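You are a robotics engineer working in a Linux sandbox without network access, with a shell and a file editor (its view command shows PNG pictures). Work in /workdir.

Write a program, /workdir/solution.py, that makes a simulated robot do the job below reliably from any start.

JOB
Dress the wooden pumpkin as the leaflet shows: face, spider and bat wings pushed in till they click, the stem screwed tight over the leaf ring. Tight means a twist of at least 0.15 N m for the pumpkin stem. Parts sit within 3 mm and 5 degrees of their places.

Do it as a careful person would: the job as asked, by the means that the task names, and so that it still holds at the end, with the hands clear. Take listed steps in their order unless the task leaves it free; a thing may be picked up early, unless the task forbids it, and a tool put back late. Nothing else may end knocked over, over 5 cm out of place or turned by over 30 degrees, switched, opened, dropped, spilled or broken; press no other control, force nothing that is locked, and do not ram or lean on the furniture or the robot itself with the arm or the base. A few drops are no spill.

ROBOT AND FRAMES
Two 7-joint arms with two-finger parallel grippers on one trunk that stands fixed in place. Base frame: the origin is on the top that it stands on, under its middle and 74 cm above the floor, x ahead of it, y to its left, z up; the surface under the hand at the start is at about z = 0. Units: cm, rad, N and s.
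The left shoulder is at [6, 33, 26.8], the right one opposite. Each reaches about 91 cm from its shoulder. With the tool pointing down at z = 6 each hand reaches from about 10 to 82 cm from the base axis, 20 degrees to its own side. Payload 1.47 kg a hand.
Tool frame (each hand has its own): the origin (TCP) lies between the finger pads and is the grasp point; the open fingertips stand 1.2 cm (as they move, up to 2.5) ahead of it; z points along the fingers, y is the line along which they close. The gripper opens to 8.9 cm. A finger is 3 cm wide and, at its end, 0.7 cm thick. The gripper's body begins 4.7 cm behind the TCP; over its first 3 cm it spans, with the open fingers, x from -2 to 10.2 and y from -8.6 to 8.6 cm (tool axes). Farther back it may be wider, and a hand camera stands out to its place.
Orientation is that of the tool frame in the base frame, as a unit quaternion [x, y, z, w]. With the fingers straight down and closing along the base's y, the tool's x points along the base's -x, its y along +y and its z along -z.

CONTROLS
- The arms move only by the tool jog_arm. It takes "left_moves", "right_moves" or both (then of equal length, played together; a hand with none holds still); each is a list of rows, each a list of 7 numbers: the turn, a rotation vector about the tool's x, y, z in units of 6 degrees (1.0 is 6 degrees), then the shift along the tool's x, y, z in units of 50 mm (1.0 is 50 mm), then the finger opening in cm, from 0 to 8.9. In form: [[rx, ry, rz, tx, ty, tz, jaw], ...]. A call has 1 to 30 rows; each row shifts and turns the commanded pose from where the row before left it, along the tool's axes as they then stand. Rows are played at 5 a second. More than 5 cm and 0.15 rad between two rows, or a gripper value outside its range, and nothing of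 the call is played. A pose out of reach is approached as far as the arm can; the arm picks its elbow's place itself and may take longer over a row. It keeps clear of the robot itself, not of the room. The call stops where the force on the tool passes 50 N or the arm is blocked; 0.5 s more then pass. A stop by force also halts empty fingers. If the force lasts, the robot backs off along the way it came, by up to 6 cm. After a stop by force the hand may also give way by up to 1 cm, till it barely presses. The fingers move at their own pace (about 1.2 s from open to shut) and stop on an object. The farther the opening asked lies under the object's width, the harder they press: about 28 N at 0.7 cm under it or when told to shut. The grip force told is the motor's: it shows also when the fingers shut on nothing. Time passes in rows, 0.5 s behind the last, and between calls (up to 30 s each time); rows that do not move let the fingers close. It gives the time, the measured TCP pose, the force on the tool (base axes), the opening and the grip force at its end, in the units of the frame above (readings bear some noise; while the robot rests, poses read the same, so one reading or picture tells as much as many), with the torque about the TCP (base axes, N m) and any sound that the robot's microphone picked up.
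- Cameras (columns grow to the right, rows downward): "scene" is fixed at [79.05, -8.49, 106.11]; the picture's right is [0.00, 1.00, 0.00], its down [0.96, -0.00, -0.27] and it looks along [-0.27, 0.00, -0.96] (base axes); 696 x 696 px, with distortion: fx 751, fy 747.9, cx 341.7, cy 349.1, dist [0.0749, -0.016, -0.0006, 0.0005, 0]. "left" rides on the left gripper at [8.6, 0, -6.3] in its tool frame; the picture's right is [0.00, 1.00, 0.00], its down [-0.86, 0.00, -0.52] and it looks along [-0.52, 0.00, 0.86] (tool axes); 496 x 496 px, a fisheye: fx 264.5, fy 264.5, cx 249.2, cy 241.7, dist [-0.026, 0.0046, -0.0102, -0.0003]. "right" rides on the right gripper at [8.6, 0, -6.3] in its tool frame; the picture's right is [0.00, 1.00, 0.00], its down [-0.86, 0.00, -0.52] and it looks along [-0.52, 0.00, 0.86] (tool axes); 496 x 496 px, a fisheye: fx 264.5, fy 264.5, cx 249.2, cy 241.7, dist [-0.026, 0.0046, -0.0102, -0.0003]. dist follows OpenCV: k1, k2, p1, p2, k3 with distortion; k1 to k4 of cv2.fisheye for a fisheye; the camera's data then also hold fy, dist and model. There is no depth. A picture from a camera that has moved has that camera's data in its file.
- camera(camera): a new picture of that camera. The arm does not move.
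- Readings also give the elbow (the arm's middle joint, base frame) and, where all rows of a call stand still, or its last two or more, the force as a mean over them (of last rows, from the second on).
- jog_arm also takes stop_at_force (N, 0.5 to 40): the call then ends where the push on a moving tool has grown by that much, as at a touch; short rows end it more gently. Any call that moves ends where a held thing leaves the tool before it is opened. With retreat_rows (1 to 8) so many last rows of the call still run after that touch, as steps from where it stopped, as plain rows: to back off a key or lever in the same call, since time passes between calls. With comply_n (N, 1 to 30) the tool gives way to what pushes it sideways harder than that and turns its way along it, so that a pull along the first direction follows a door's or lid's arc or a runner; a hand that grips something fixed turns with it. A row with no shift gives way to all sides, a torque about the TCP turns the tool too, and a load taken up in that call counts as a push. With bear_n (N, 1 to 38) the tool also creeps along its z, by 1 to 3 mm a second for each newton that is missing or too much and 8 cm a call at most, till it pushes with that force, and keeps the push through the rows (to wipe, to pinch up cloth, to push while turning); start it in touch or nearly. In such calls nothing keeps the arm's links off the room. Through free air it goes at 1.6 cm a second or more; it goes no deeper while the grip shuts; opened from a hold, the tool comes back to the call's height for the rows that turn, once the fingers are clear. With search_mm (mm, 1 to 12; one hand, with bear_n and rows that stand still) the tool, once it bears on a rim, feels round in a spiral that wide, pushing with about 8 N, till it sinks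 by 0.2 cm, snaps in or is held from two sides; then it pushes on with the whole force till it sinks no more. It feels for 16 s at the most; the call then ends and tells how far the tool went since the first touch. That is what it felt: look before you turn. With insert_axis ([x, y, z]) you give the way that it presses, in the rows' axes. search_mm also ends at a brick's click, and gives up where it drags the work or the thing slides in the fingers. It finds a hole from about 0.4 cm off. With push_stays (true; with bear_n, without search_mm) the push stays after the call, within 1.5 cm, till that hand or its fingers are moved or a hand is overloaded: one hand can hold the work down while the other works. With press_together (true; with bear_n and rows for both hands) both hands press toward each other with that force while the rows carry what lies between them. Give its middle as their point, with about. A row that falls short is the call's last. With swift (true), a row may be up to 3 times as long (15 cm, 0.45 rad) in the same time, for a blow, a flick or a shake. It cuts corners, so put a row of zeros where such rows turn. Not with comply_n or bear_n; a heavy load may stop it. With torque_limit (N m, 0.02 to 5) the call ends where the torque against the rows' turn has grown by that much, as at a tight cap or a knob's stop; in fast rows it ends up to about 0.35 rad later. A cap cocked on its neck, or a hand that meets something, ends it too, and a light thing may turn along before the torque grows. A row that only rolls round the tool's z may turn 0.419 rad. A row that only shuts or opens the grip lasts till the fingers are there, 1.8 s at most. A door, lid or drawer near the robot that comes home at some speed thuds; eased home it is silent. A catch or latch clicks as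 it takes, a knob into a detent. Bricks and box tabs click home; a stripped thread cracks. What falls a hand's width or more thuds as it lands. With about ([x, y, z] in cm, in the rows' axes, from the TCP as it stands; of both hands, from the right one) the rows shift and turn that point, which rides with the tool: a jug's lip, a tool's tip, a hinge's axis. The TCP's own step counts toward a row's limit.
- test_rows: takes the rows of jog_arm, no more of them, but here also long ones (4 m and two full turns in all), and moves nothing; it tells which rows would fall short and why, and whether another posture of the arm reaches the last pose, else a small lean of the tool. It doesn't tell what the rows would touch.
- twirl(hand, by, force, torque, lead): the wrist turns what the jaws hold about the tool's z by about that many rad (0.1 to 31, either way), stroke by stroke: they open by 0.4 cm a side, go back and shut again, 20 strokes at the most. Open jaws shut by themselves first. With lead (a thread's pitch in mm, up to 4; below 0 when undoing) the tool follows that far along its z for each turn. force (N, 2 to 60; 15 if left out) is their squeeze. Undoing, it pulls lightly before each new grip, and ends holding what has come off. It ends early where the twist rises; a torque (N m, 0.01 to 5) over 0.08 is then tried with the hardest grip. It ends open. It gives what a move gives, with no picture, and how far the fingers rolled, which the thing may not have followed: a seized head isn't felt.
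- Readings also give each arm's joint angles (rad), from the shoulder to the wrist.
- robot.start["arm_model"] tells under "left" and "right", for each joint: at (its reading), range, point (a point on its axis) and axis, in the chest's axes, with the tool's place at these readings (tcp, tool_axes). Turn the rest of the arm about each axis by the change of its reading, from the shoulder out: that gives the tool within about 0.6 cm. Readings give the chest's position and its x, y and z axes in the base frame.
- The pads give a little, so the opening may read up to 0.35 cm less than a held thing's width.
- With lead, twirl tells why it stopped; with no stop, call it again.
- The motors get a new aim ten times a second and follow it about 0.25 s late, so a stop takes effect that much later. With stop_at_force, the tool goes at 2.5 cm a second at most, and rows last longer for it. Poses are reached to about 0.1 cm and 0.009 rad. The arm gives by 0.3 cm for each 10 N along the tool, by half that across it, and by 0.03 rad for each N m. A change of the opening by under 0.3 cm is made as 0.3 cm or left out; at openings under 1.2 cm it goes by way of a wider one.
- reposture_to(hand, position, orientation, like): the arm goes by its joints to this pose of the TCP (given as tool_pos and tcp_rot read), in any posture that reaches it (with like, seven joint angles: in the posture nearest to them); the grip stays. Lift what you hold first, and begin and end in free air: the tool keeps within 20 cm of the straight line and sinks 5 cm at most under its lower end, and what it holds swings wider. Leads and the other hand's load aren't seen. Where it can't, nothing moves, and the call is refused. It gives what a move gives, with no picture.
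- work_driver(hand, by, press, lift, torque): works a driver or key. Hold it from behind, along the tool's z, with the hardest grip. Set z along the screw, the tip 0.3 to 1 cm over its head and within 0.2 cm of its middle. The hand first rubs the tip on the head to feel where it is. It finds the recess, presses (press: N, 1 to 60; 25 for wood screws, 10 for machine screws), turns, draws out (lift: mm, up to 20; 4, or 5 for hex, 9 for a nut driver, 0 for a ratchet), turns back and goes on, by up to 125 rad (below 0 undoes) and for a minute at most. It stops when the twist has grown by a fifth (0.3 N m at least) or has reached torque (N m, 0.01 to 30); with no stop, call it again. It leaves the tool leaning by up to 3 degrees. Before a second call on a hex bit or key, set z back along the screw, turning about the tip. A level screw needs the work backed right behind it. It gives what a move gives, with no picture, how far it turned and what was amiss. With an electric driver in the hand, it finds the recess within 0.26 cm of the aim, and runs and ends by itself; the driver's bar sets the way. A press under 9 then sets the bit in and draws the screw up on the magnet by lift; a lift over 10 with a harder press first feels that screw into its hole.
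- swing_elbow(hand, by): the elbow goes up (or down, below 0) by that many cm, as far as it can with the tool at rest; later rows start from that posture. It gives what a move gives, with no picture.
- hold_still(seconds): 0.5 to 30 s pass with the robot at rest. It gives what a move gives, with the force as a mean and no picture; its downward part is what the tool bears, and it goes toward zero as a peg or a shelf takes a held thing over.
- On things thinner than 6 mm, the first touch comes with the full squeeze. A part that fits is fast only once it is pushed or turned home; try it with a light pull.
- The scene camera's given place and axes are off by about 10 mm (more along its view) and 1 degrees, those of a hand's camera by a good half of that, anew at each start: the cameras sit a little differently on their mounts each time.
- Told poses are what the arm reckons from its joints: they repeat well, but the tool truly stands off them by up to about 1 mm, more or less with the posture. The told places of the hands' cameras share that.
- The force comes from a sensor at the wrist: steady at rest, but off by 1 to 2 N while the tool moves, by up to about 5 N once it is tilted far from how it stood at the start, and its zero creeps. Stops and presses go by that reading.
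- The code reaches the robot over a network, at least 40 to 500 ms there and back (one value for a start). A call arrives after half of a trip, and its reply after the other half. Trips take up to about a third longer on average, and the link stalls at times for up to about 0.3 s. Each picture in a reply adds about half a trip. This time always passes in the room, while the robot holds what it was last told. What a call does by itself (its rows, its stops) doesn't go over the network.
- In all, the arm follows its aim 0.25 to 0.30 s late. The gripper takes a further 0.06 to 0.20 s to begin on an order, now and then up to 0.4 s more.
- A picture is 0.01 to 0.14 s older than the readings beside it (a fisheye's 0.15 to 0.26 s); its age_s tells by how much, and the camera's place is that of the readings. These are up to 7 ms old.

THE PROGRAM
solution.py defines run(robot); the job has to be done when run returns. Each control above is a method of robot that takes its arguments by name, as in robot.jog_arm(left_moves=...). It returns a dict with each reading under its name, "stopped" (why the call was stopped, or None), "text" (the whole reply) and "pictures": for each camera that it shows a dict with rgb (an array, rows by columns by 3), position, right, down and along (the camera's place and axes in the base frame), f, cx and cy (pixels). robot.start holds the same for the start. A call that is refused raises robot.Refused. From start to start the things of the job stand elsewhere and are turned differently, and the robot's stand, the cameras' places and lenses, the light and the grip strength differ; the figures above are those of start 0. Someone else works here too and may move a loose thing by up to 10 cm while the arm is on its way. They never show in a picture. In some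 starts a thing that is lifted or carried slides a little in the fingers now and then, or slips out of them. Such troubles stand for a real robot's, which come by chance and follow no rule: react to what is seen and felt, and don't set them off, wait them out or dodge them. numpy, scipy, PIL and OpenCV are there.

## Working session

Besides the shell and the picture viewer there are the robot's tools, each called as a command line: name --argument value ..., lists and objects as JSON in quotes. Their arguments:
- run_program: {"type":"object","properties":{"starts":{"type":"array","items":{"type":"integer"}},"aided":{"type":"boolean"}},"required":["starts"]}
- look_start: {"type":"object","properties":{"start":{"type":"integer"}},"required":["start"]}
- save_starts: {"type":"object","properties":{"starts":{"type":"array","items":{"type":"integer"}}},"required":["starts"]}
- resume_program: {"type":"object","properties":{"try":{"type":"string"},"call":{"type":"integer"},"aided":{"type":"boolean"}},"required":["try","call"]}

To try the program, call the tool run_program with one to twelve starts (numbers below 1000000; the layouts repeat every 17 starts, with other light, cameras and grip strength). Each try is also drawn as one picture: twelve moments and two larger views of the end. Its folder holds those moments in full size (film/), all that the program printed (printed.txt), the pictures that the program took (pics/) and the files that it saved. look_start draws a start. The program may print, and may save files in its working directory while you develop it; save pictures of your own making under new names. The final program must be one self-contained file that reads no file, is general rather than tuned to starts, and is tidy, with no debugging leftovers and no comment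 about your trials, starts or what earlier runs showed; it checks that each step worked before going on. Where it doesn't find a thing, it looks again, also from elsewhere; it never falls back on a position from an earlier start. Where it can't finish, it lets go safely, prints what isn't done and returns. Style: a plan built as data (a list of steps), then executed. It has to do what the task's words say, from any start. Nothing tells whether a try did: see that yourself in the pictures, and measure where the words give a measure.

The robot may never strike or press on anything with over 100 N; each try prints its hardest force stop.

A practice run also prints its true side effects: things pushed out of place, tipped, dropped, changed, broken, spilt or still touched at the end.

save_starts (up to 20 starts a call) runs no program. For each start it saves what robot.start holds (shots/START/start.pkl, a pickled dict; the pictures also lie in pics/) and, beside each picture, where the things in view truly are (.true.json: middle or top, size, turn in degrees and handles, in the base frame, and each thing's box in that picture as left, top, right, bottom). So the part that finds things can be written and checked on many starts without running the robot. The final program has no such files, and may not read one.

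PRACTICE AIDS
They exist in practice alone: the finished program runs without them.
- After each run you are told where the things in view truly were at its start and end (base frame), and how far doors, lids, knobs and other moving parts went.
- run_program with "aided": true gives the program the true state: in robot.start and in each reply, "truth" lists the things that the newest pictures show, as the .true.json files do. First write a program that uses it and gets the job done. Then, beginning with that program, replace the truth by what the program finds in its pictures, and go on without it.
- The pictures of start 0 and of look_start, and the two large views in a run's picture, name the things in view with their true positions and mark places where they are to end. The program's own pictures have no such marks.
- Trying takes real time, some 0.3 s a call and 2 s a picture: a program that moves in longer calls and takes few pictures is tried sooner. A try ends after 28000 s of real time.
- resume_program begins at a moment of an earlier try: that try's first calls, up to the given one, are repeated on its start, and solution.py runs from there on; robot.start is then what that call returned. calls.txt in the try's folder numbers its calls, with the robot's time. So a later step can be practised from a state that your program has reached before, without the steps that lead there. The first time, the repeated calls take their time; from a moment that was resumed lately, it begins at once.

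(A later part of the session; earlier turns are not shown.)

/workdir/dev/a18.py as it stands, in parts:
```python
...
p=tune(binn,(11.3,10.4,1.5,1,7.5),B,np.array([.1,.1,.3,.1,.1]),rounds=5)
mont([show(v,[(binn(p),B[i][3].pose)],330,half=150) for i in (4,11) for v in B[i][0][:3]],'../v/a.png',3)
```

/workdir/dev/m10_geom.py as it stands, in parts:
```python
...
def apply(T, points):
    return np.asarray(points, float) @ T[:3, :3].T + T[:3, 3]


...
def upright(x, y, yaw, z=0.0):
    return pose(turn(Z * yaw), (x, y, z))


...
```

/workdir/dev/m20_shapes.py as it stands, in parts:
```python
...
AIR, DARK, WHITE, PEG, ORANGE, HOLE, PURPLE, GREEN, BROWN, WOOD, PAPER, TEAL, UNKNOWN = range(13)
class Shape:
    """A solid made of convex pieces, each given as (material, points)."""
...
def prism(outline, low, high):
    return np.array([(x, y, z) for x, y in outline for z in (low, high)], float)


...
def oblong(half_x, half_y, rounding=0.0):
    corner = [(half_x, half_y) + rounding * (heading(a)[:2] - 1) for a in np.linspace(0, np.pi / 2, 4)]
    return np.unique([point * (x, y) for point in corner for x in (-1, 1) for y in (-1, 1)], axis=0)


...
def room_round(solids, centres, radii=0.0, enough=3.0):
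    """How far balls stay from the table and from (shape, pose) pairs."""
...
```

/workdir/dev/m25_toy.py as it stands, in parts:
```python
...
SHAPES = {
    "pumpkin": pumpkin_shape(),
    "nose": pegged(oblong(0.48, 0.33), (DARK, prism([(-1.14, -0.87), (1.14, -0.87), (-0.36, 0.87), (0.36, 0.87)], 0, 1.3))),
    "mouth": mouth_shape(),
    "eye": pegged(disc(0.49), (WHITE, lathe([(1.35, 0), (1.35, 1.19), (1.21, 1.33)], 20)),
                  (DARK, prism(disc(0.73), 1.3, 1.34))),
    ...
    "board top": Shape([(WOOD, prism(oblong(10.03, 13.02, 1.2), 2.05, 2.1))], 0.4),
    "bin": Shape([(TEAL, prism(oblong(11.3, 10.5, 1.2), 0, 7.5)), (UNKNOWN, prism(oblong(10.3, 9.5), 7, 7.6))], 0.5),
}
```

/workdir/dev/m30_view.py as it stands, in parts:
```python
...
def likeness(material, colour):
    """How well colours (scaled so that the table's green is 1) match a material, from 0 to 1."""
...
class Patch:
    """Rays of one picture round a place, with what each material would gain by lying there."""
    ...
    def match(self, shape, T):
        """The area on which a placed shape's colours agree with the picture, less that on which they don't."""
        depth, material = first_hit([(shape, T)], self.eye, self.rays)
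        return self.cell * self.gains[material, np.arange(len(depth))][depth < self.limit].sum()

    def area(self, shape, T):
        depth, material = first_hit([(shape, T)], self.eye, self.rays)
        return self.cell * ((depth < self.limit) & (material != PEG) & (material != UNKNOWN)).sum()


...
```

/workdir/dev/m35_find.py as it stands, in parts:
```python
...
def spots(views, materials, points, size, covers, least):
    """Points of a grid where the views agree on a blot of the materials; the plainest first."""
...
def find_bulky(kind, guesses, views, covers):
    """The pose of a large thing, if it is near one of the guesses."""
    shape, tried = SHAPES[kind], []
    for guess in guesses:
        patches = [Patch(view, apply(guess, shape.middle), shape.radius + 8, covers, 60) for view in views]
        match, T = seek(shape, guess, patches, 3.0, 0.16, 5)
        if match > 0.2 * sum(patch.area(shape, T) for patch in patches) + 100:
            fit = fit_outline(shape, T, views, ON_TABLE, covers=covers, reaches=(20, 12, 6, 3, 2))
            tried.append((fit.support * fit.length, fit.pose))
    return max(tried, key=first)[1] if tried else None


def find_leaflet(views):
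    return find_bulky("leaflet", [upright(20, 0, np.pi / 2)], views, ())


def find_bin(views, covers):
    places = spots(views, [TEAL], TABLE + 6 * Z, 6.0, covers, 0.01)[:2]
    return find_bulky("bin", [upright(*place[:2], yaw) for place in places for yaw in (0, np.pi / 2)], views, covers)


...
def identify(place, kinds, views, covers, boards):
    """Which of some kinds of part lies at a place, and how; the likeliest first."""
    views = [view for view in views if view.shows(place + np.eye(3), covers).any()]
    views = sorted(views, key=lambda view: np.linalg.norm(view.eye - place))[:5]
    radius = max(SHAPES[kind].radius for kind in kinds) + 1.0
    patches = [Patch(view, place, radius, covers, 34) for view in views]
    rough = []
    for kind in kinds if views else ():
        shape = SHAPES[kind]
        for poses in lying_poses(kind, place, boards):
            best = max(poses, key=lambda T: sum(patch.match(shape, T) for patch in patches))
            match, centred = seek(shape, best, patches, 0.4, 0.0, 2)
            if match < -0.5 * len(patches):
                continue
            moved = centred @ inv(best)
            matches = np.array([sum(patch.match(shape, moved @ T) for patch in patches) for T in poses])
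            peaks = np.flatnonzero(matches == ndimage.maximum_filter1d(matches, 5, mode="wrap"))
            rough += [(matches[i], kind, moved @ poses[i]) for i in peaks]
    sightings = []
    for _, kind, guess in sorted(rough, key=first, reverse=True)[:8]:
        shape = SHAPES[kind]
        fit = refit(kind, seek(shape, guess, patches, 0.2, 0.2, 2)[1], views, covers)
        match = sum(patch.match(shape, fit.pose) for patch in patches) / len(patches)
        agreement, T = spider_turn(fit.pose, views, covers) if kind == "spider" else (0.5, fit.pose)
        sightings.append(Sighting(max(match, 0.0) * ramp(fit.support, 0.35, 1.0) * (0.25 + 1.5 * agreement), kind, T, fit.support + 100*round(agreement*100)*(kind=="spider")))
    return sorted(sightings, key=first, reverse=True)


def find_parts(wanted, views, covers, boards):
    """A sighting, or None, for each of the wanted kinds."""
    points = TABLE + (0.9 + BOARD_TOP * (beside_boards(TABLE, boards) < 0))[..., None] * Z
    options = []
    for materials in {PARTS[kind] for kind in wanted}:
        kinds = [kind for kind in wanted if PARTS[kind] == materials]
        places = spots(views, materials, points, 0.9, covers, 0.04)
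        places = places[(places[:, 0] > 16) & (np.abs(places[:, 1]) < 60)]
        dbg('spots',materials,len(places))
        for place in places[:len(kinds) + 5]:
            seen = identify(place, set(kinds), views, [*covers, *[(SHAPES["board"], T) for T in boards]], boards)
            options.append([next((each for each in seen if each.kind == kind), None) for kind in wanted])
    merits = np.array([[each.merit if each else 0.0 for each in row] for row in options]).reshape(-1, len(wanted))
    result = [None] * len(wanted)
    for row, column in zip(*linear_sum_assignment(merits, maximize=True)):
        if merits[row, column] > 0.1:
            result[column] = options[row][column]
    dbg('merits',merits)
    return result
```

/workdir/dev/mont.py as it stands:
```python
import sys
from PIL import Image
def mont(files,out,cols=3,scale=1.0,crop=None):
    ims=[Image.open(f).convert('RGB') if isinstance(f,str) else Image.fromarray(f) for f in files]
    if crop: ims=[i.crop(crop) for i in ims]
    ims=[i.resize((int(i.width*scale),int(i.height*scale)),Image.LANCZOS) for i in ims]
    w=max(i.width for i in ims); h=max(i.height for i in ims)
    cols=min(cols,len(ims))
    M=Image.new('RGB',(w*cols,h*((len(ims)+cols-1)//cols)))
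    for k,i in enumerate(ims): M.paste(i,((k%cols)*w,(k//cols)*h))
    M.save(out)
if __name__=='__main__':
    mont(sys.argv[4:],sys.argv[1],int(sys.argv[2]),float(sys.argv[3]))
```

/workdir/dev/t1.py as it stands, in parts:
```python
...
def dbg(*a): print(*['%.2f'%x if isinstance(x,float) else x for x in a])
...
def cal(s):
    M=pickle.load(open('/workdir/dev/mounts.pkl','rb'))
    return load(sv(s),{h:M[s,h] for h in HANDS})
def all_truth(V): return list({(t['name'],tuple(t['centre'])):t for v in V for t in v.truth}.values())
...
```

```bash
cd /workdir; ls runs; cat dev/a19.py dev/a27.py dev/a23.py
```

```text
002_start2
003_start2
004_start8
005_start8
006_start13
007_start0
008_start2
009_start2
010_start2
011_start2
012_start2
013_start2
014_start5
015_start5
016_start5
017_start2
018_start17
018_start18
018_start19
018_start20
018_start21
018_start22
019_start23
019_start24
019_start25
019_start26
019_start27
019_start28
019_start29
019_start30
019_start31
019_start32
019_start33
from t1 import *
def err(T,t,mod=360):
    if T is None: return 'NONE'
    return np.r_[T[:2,3]-t['centre'][:2],(np.degrees(yaw_of(T))-t['yaw']+mod/2)%mod-mod/2]
F={}
for s in map(int,sys.argv[1:]) if sys.argv[1:] else range(17,34):
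    V=cal(s); TT=all_truth(V); V=V[:8]; g=lambda n:[t for t in TT if n in t['name']]
    out=[]
    import t1; t1.dbg=lambda *a:out.append('%.2f/%.2f'%a[1:])
    t0=time.time()
    L=find_leaflet(V); cov=[(SHAPES['leaflet'],L)]; t1_=time.time()
    B=find_bin(V,cov); t2=time.time()
    if B is not None: cov.append((SHAPES['bin'],B))
    P=find_pumpkin(V,cov); t3=time.time(); cov.append((SHAPES['pumpkin'],P.pose))
    W=find_boards(V,cov); t4=time.time()
    F[s]=[('leaflet',L),('bin',B),('pumpkin',P.pose)]+[('board',w) for w in W]
    print(s,'L',err(L,g('leaflet')[0]),'B',err(B,g('bin')[0],180),'P',err(P.pose,g('wooden')[0]),'z%.2f s%.2f'%(P.pose[2,3],P.support),'W',*[err(w,min(g('board'),key=lambda t:abs(t['centre'][1]-w[1,3])),180) for w in W],*out[1:3],'%.0f %.0f %.0f %.0f'%(t1_-t0,t2-t1_,t3-t2,t4-t3))
if not sys.argv[1:]: pickle.dump(F,open('furn.pkl','wb'))
from a23 import *
import t1
WANT=['nose','mouth','eye','eye','ring','stem','spider','wing','wing']
for s in map(int,sys.argv[1:]):
    V=cal(s); TT=all_truth(V); cov=[(SHAPES[k],T) for k,T in F[s] if k!='board']; B=[T for k,T in F[s] if k=='board']; out=[]; t1.dbg=lambda *a:out.append(a)
    t0=time.time(); R=find_parts(WANT,V[:8],cov,B); o=[]
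    for k,b in zip(WANT,R):
        if b is None: o.append(k+' NONE'); continue
        c=apply(b.pose,MID[k]); t=min([t for t in TT if KIND.get(t['name'])==k],key=lambda t:np.linalg.norm(c-t['centre'])); e=c-t['centre']; tilt=np.degrees(np.arccos(np.clip(b.pose[2,2],-1,1)))
        bad=np.linalg.norm(e)>.45 or abs(tilt-t['tilt'])>8 or (t['tilt']==0 and k not in ROUND and abs(wrap(yaw_of(b.pose)-np.radians(t['yaw'])))>.2)
        o.append('%s %.1f/%.2f'%(k[:2],b.merit,b.support)+(' BAD %s %d>%d'%(e,t['tilt'],tilt) if bad else ''))
    M=out[-1][1]
    print(s,*o,[a[2] for a in out[:-1]],(M.max(1)>.1).sum(),'%.0fs'%(time.time()-t0),flush=True)
from t1 import *
F=pickle.load(open('furn.pkl','rb')); OUT={}
MID={'nose':(0,0,-.1),'mouth':(0,0,-.1),'eye':(0,0,-.1),'spider':(0,0,.15),'ring':(0,0,.45),'stem':(0,0,1.8),'wing':(0,.4,2.7)}
if __name__=='__main__':
  for k in []: print(k,len(SHAPES[k].rests),np.unique(np.degrees(np.arccos(-SHAPES[k].rests[:,2])).round()))
  for s in map(int,sys.argv[2:]):
    V=cal(s); TT=all_truth(V); cov=[(SHAPES[k],T) for k,T in F[s] if k!='board']; B=[T for k,T in F[s] if k=='board']
    for t in TT:
        k=KIND.get(t['name'])
        if k in PARTS and (k in ('nose','mouth','eye','spider') or s<19):
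            t0=time.time(); S=identify(np.array(t['centre']),[a for a in PARTS if PARTS[a]==PARTS[k]],V,cov+[(SHAPES['board'],b) for b in B],B)
            b=S[0]; e=apply(b.pose,MID[b.kind])-t['centre']; tilt=np.degrees(np.arccos(np.clip(b.pose[2,2],-1,1)))
            alt=[x for x in S if x.kind!=b.kind or x.pose[:3,2]@b.pose[:3,2]<.9 or (k not in ROUND and gap(x.pose,b.pose)[1]>.5)]
            bad=b.kind!=k or np.linalg.norm(e)>.4 or abs(tilt-t['tilt'])>8
            OUT[s,k,tuple(t['centre'])]=(b,t,bad)
            if k=='spider' or bad or b.support<.5 or (alt and alt[0].merit>.8*b.merit): print(s,k,t['tilt'],'->',b.kind,'%.0f'%tilt,e,'m %.2f s %.2f'%(b.merit,b.support),'alt',alt and '%s %.2f'%(alt[0].kind,alt[0].merit),'BAD'*bool(bad),'%.1fs'%(time.time()-t0))
  pickle.dump({k:(tuple(v[0]),*v[1:]) for k,v in OUT.items()},open(sys.argv[1],'wb'))
```

```bash
cd /workdir/dev; python - <<'E'
import re
s=open('m35_find.py').read()
s=s.replace(''', fit.support + 100*round(agreement*100)*(kind=="spider")))''',''', fit.support))''')
s=s.replace("        dbg('spots',materials,len(places))\n","").replace("    dbg('merits',merits)\n","")
open('m35_find.py','w').write(s)
s=open('m25_toy.py').read()
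s=s.replace('''    "bin": Shape([(TEAL, prism(oblong(11.3, 10.5, 1.2), 0, 7.5)), (UNKNOWN, prism(oblong(10.3, 9.5), 7, 7.6))], 0.5),''',
'''    "bin": Shape([(TEAL, np.vstack([prism(oblong(11.77, 10.54, 2.18), 7.0, 7.3), prism(oblong(11.2, 10.0, 2.0), 0, 0.1)])),
                  (UNKNOWN, prism(oblong(10.7, 9.5, 1.5), 7, 7.4))], 0.5),''')
open('m25_toy.py','w').write(s)
s=open('a27.py').read()
s=s.replace("    M=out[-1][1]\n","").replace(",[a[2] for a in out[:-1]],(M.max(1)>.1).sum()","")
open('a27.py','w').write(s)
E
(time python a19.py) > o1.txt 2>&1; cat o1.txt; ls ../v | head -50; ls ../start0/pics
```

```text
17 L [-0.38  0.02  0.39] B [-11.84 -43.95   0.22] P [0.22 0.04 0.49] z-0.11 s0.58 W [-0.06  0.12 -0.08] [0.08 0.03 0.03] 0 1 1 1
18 L [-0.32 -0.01  0.01] B [ 0.23 -0.03  0.33] P [0.05 0.04 0.59] z-0.12 s0.63 W [-0.05  0.02 -0.  ] [-0.06 -0.08 -0.01] 0 1 1 0
19 L [-0.18  0.12 -0.48] B [ 0.28 -0.04  0.62] P [-0.02  0.09 -0.87] z0.01 s0.66 W [ 0.04  0.02 -0.17] [-0.12 -0.08 -0.1 ] 0 1 1 0
20 L [-0.13  0.1  -0.15] B [ 0.46 -0.01 -0.04] P [0.01 0.17 0.1 ] z-0.05 s0.77 W [ 0.07  0.13 -0.03] [-0.03  0.12 -0.09] 0 1 1 1
21 L [-0.26  0.06 -0.51] B [ 0.13 -0.09  0.86] P [-0.03 -0.08  0.86] z0.08 s0.50 W [0.13 0.06 0.43] [-0.01 -0.04  0.16] 0 1 1 0
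22 L [-0.2   0.09 -0.02] B [ 0.3  -0.12  0.46] P [ 0.09 -0.03 -0.06] z0.04 s0.81 W [ 0.06 -0.04 -0.03] [ 0.02 -0.06  0.47] 0 1 1 0
23 L [-0.07 -0.08  0.21] B [ 0.33 -0.24  0.11] P [0.05 0.01 0.56] z0.02 s0.76 W [ 0.14 -0.08 -0.15] [ 0.14 -0.06 -0.54] 0 1 1 0
24 L [-0.25 -0.12 -0.31] B [ 0.36 -0.33  0.03] P [-0.08  0.08  0.64] z0.01 s0.62 W [-0.03 -0.21 -0.05] [-0.04  0.01  0.31] 0 1 1 1
25 L [-0.19  0.07 -0.2 ] B [ 0.5  -0.04 -0.  ] P [ 0.07 -0.04 -0.28] z-0.09 s0.81 W [-0.    0.03 -0.  ] [ 0.15  0.07 -0.1 ] 0 1 1 1
26 L [-0.32 -0.01  0.25] B [-16.24 -51.36  78.17] P [ 0.02 -0.12  0.94] z-0.05 s0.81 W [-0.06 -0.01  0.5 ] [ 0.05 -0.04  0.24] 0 1 1 1
27 L [-0.26  0.06  0.47] B [ 0.18 -0.13  0.52] P [0.02 0.03 0.56] z0.04 s0.66 W [-0.02 -0.03 -0.04] [0.11 0.04 0.05] 0 1 1 1
28 L [-0.35 -0.03 -0.16] B [-0.13  0.14 -0.16] P [-0.02 -0.03 -0.54] z-0.19 s0.81 W [-0.1  -0.13  0.02] [ 0.04  0.14 -0.51] 0 1 1 1
29 L [-0.27  0.12 -0.01] B [0.33 0.06 0.05] P [0.07 0.15 0.11] z-0.09 s0.67 W [-0.03  0.11 -0.17] [-0.01  0.01 -0.04] 0 1 1 1
30 L [-0.31  0.02  0.4 ] B [-15.13 -47.59   1.99] P [-0.15  0.05 -0.14] z-0.08 s0.69 W [-0.01  0.15 -0.12] [-0.12  0.08  0.06] 0 1 1 1
31 L [-0.32 -0.02 -0.42] B [0.1  0.12 0.45] P [-0.08  0.14 -0.11] z-0.07 s0.56 W [-0.11  0.17 -0.07] [-0.18 -0.04  0.35] 0 1 1 1
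32 L [-0.21 -0.01 -0.37] B [ 0.17 -0.08  0.28] P [ 0.07 -0.18  0.24] z-0.20 s0.77 W [-0.05 -0.13  0.28] [-0.05 -0.15 -0.1 ] 0 1 1 1
33 L [-0.32 -0.   -0.21] B [ 0.04 -0.04  0.86] P [-0.09  0.03  0.18] z-0.04 s0.72 W [-0.12  0.01 -0.09] [-0.08 -0.09 -0.02] 0 1 1 1

real	0m44.584s
user	0m43.392s
sys	0m1.031s
a.png
b.png
m0.png
m1.png
m2.png
000_left.json
000_left.png
000_right.json
000_right.png
000_scene.json
000_scene.png
```

View /workdir/start0/pics/000_scene.png

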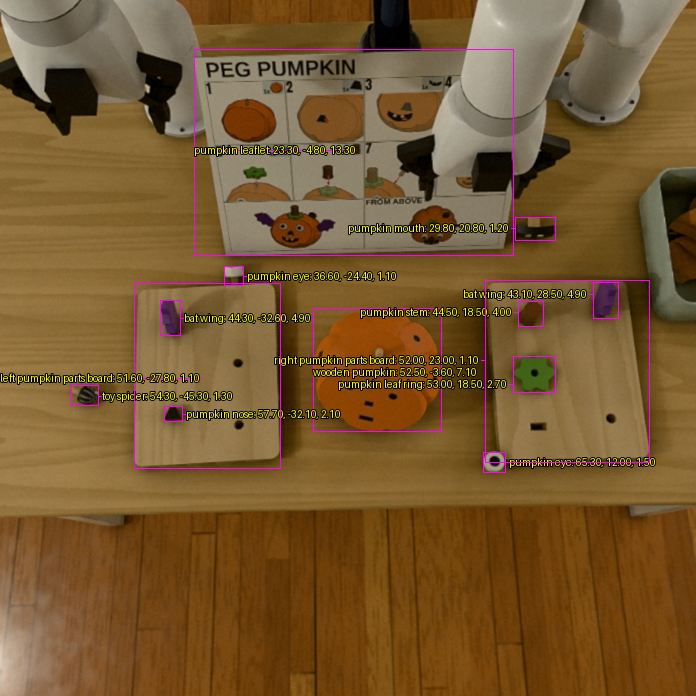

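```bash
cd /workdir/dev; python - <<'E'
s=open('m35_find.py').read()
s=s.replace('''        if match > 0.2 * sum(patch.area(shape, T) for patch in patches) + 100:
''','''        free = room_round(covers, apply(T, shape.middle[None]))[0] > 2.9
        if free and match > 0.2 * sum(patch.area(shape, T) for patch in patches) + 100:
''')
open('m35_find.py','w').write(s)
E
python a19.py 17 26 30 | cut -c1-80
```

```text
17 L [-0.38  0.02  0.39] B NONE P [0.22 0.04 0.49] z-0.11 s0.58 W [-0.06  0.12 -
26 L [-0.32 -0.01  0.25] B NONE P [ 0.02 -0.12  0.94] z-0.05 s0.81 W [-0.06 -0.0
30 L [-0.31  0.02  0.4 ] B NONE P [-0.15  0.05 -0.14] z-0.08 s0.69 W [-0.01  0.1
```

```bash
cd /workdir/dev; cat > a30.py <<'E'
from t1 import *
ims=[]
for s in (17,26,30,21):
    V=cal(s); TT=all_truth(V); V=V[:8]
    t=[t for t in TT if 'bin' in t['name']][0]; T=upright(*t['centre'][:2],np.radians(t['yaw']))
    L=find_leaflet(V); cov=[(SHAPES['leaflet'],L)]
    print(s,t['centre'],spots(V,[TEAL],TABLE+6*Z,6.0,cov,0.001))
    pa=[Patch(v,apply(T,SHAPES['bin'].middle),24,cov,60) for v in V]
    print(sum(p.match(SHAPES['bin'],T) for p in pa),sum(p.area(SHAPES['bin'],T) for p in pa))
    v=V[1]; ims+= [cv2.resize(v.rgb,(320,320)),cv2.resize(np.uint8(255*likeness(TEAL,v.colours))[...,None].repeat(3,2),(320,320))]
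mont(ims,'../v/a.png',4)
E
python a30.py
```

```text
17 [34.5, 48.5, 3.8] [[ 12.  -32.4   6. ]
 [ 33.6  -3.6   6. ]
 [ 40.4  38.    6. ]
 [ 74.  -44.8   6. ]]
842.7897589013537 684.6402552259907
26 [34.5, 48.5, 3.8] [[ 31.6   0.4   6. ]
 [ 74.  -44.8   6. ]
 [ 12.  -33.6   6. ]
 [ 40.4  37.6   6. ]
 [ 40.4  57.6   6. ]]
764.068688087018 655.713177653591
30 [34.5, 48.5, 3.8] [[ 30.8  -6.    6. ]
 [ 74.  -42.4   6. ]
 [ 40.   37.6   6. ]
 [ 12.  -33.6   6. ]
 [ 12.   32.4   6. ]]
884.1681805524877 727.9437154775201
21 [34.5, 58.5, 3.8] [[ 38.   46.4   6. ]
 [ 12.  -33.2   6. ]
 [ 74.  -46.    6. ]
 [ 36.   71.6   6. ]]
581.8120336675704 586.7534333433346
```

View /workdir/v/a.png

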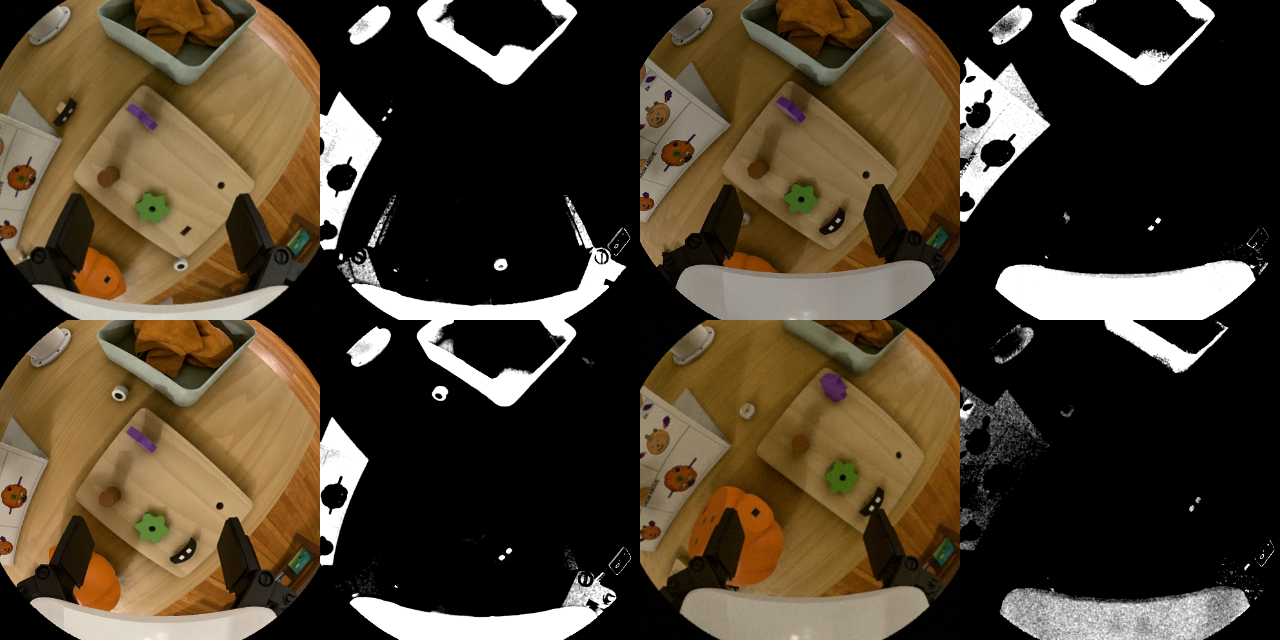

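```bash
cd /workdir/dev; python - <<'E'
s=open('m35_find.py').read()
s=s.replace('''6.0, covers, 0.01)[:2]''','''6.0, covers, 0.005)[:6]''')
open('m35_find.py','w').write(s)
E
python a19.py | cut -c1-50,130-; (python a27.py 17 18 19 20 21 22 23 24 > o1.txt 2>&1 &) ; python a27.py 25 26 27 28 29 30 31 32 33 > o2.txt 2>&1; sleep 5; cat o1.txt o2.txt
```

```text
17 L [-0.38  0.02  0.39] B [ 0.31  0.01 -0.1 ] P [
18 L [-0.32 -0.01  0.01] B [ 0.23 -0.03  0.33] P [
19 L [-0.18  0.12 -0.48] B [ 0.28 -0.04  0.62] P [1
20 L [-0.13  0.1  -0.15] B [ 0.46 -0.01 -0.04] P [
21 L [-0.26  0.06 -0.51] B [ 0.16 -0.09  0.79] P [
22 L [-0.2   0.09 -0.02] B [ 0.3  -0.12  0.46] P [1
23 L [-0.07 -0.08  0.21] B [ 0.33 -0.24  0.11] P [
24 L [-0.25 -0.12 -0.31] B [ 0.36 -0.33  0.03] P [1
25 L [-0.19  0.07 -0.2 ] B [ 0.5  -0.04 -0.  ] P [ 1
26 L [-0.32 -0.01  0.25] B [ 0.15 -0.18  0.26] P [ 1
27 L [-0.26  0.06  0.47] B [ 0.19 -0.13  0.51] P [
28 L [-0.35 -0.03 -0.16] B [-0.13  0.14 -0.16] P [ 1
29 L [-0.27  0.12 -0.01] B [0.33 0.06 0.05] P [0.0
30 L [-0.31  0.02  0.4 ] B [ 0.44  0.01 -0.12] P [ 1
31 L [-0.32 -0.02 -0.42] B [0.1  0.12 0.45] P [-0.
32 L [-0.21 -0.01 -0.37] B [ 0.17 -0.08  0.28] P [ 1
33 L [-0.32 -0.   -0.21] B [ 0.04 -0.04  0.86] P [ 1
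17 no 0.8/0.65 mo 4.4/0.88 ey 4.2/0.83 ey 1.5/0.64 ri 12.6/0.85 st 4.3/0.81 sp 1.1/0.64 wi 8.9/0.85 wi 7.0/0.79 28s
18 no 1.2/0.84 mo 2.8/0.80 ey 1.5/0.76 ey 2.5/0.89 ri 12.7/0.86 st 4.4/0.81 sp 1.4/0.78 wi 11.0/0.89 wi 8.7/0.89 26s
19 no 1.3/0.86 mo 4.5/0.89 ey 3.7/0.87 ey 3.0/0.87 ri 10.5/0.84 st 4.0/0.78 sp 1.1/0.75 wi 11.6/0.88 wi 7.6/0.86 33s
20 no 0.8/0.75 mo 5.0/0.91 ey 3.2/0.83 ey 2.7/0.83 ri 12.1/0.85 st 4.8/0.79 sp 2.7/0.82 wi 10.3/0.90 wi 10.2/0.89 29s
21 no 0.2/0.63 mo 2.9/0.87 ey 4.2/0.87 ey 2.4/0.81 ri 9.1/0.81 st 4.8/0.76 sp 1.6/0.74 wi 11.9/0.88 wi 9.9/0.90 31s
22 no 1.3/0.80 mo 6.2/0.94 ey 5.5/0.95 ey 2.0/0.80 ri 12.9/0.87 st 5.6/0.83 sp 3.8/0.85 wi 13.1/0.91 wi 10.8/0.91 31s
23 no 1.1/0.84 mo 3.5/0.85 ey 3.9/0.84 ey 3.3/0.84 ri 12.8/0.88 st 5.6/0.82 sp 2.2/0.79 wi 9.9/0.88 wi 8.1/0.83 25s
24 no 1.1/0.82 mo 5.5/0.92 ey 3.7/0.90 ey 3.0/0.88 ri 13.3/0.89 st 4.9/0.78 sp 2.1/0.79 wi 10.6/0.92 wi 7.3/0.79 23s
25 no 1.5/0.84 mo 4.7/0.74 ey 4.6/0.95 ey 2.2/0.79 ri 12.9/0.86 st 4.9/0.77 sp 1.8/0.74 wi 11.3/0.91 wi 9.7/0.88 31s
26 no 0.5/0.81 mo 6.2/0.93 ey 2.7/0.81 ey 2.3/0.81 ri 13.1/0.87 st 5.4/0.83 sp 2.8/0.81 wi 11.6/0.90 wi 10.8/0.91 30s
27 no 1.7/0.82 mo 3.9/0.90 ey 2.1/0.81 ey 3.1/0.87 ri 12.2/0.85 st 5.6/0.85 sp 1.6/0.75 wi 9.1/0.89 wi 12.6/0.91 33s
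28 no 0.8/0.69 mo 3.2/0.84 ey 2.8/0.85 ey 3.3/0.92 ri 11.7/0.87 st 5.9/0.83 sp 0.6/0.70 BAD [ 0.89  0.21 -0.07] 90>89 wi 10.7/0.86 wi 10.2/0.92 33s
29 no 1.5/0.88 mo 2.8/0.73 ey 5.2/0.94 ey 4.9/0.91 ri 13.0/0.87 st 4.6/0.78 sp 2.2/0.75 wi 9.1/0.88 wi 12.0/0.92 29s
30 no 2.0/0.91 mo 6.3/0.92 ey 4.6/0.87 ey 2.7/0.77 ri 13.3/0.87 st 3.9/0.73 sp 2.1/0.67 wi 9.9/0.89 wi 8.6/0.84 27s
31 no 0.9/0.83 mo 4.4/0.91 ey 4.6/0.94 ey 3.2/0.88 ri 12.2/0.86 st 5.1/0.82 sp 3.3/0.82 wi 13.7/0.91 wi 9.7/0.91 33s
32 no 1.2/0.80 mo 3.3/0.84 ey 3.5/0.86 ey 1.9/0.65 ri 11.9/0.83 st 4.6/0.82 sp 3.4/0.80 wi 9.0/0.86 wi 12.7/0.89 30s
33 no 0.7/0.77 mo 4.7/0.87 ey 2.6/0.80 ey 1.9/0.83 ri 10.3/0.80 st 4.6/0.77 sp 1.6/0.71 wi 8.5/0.86 wi 13.3/0.89 32s
```

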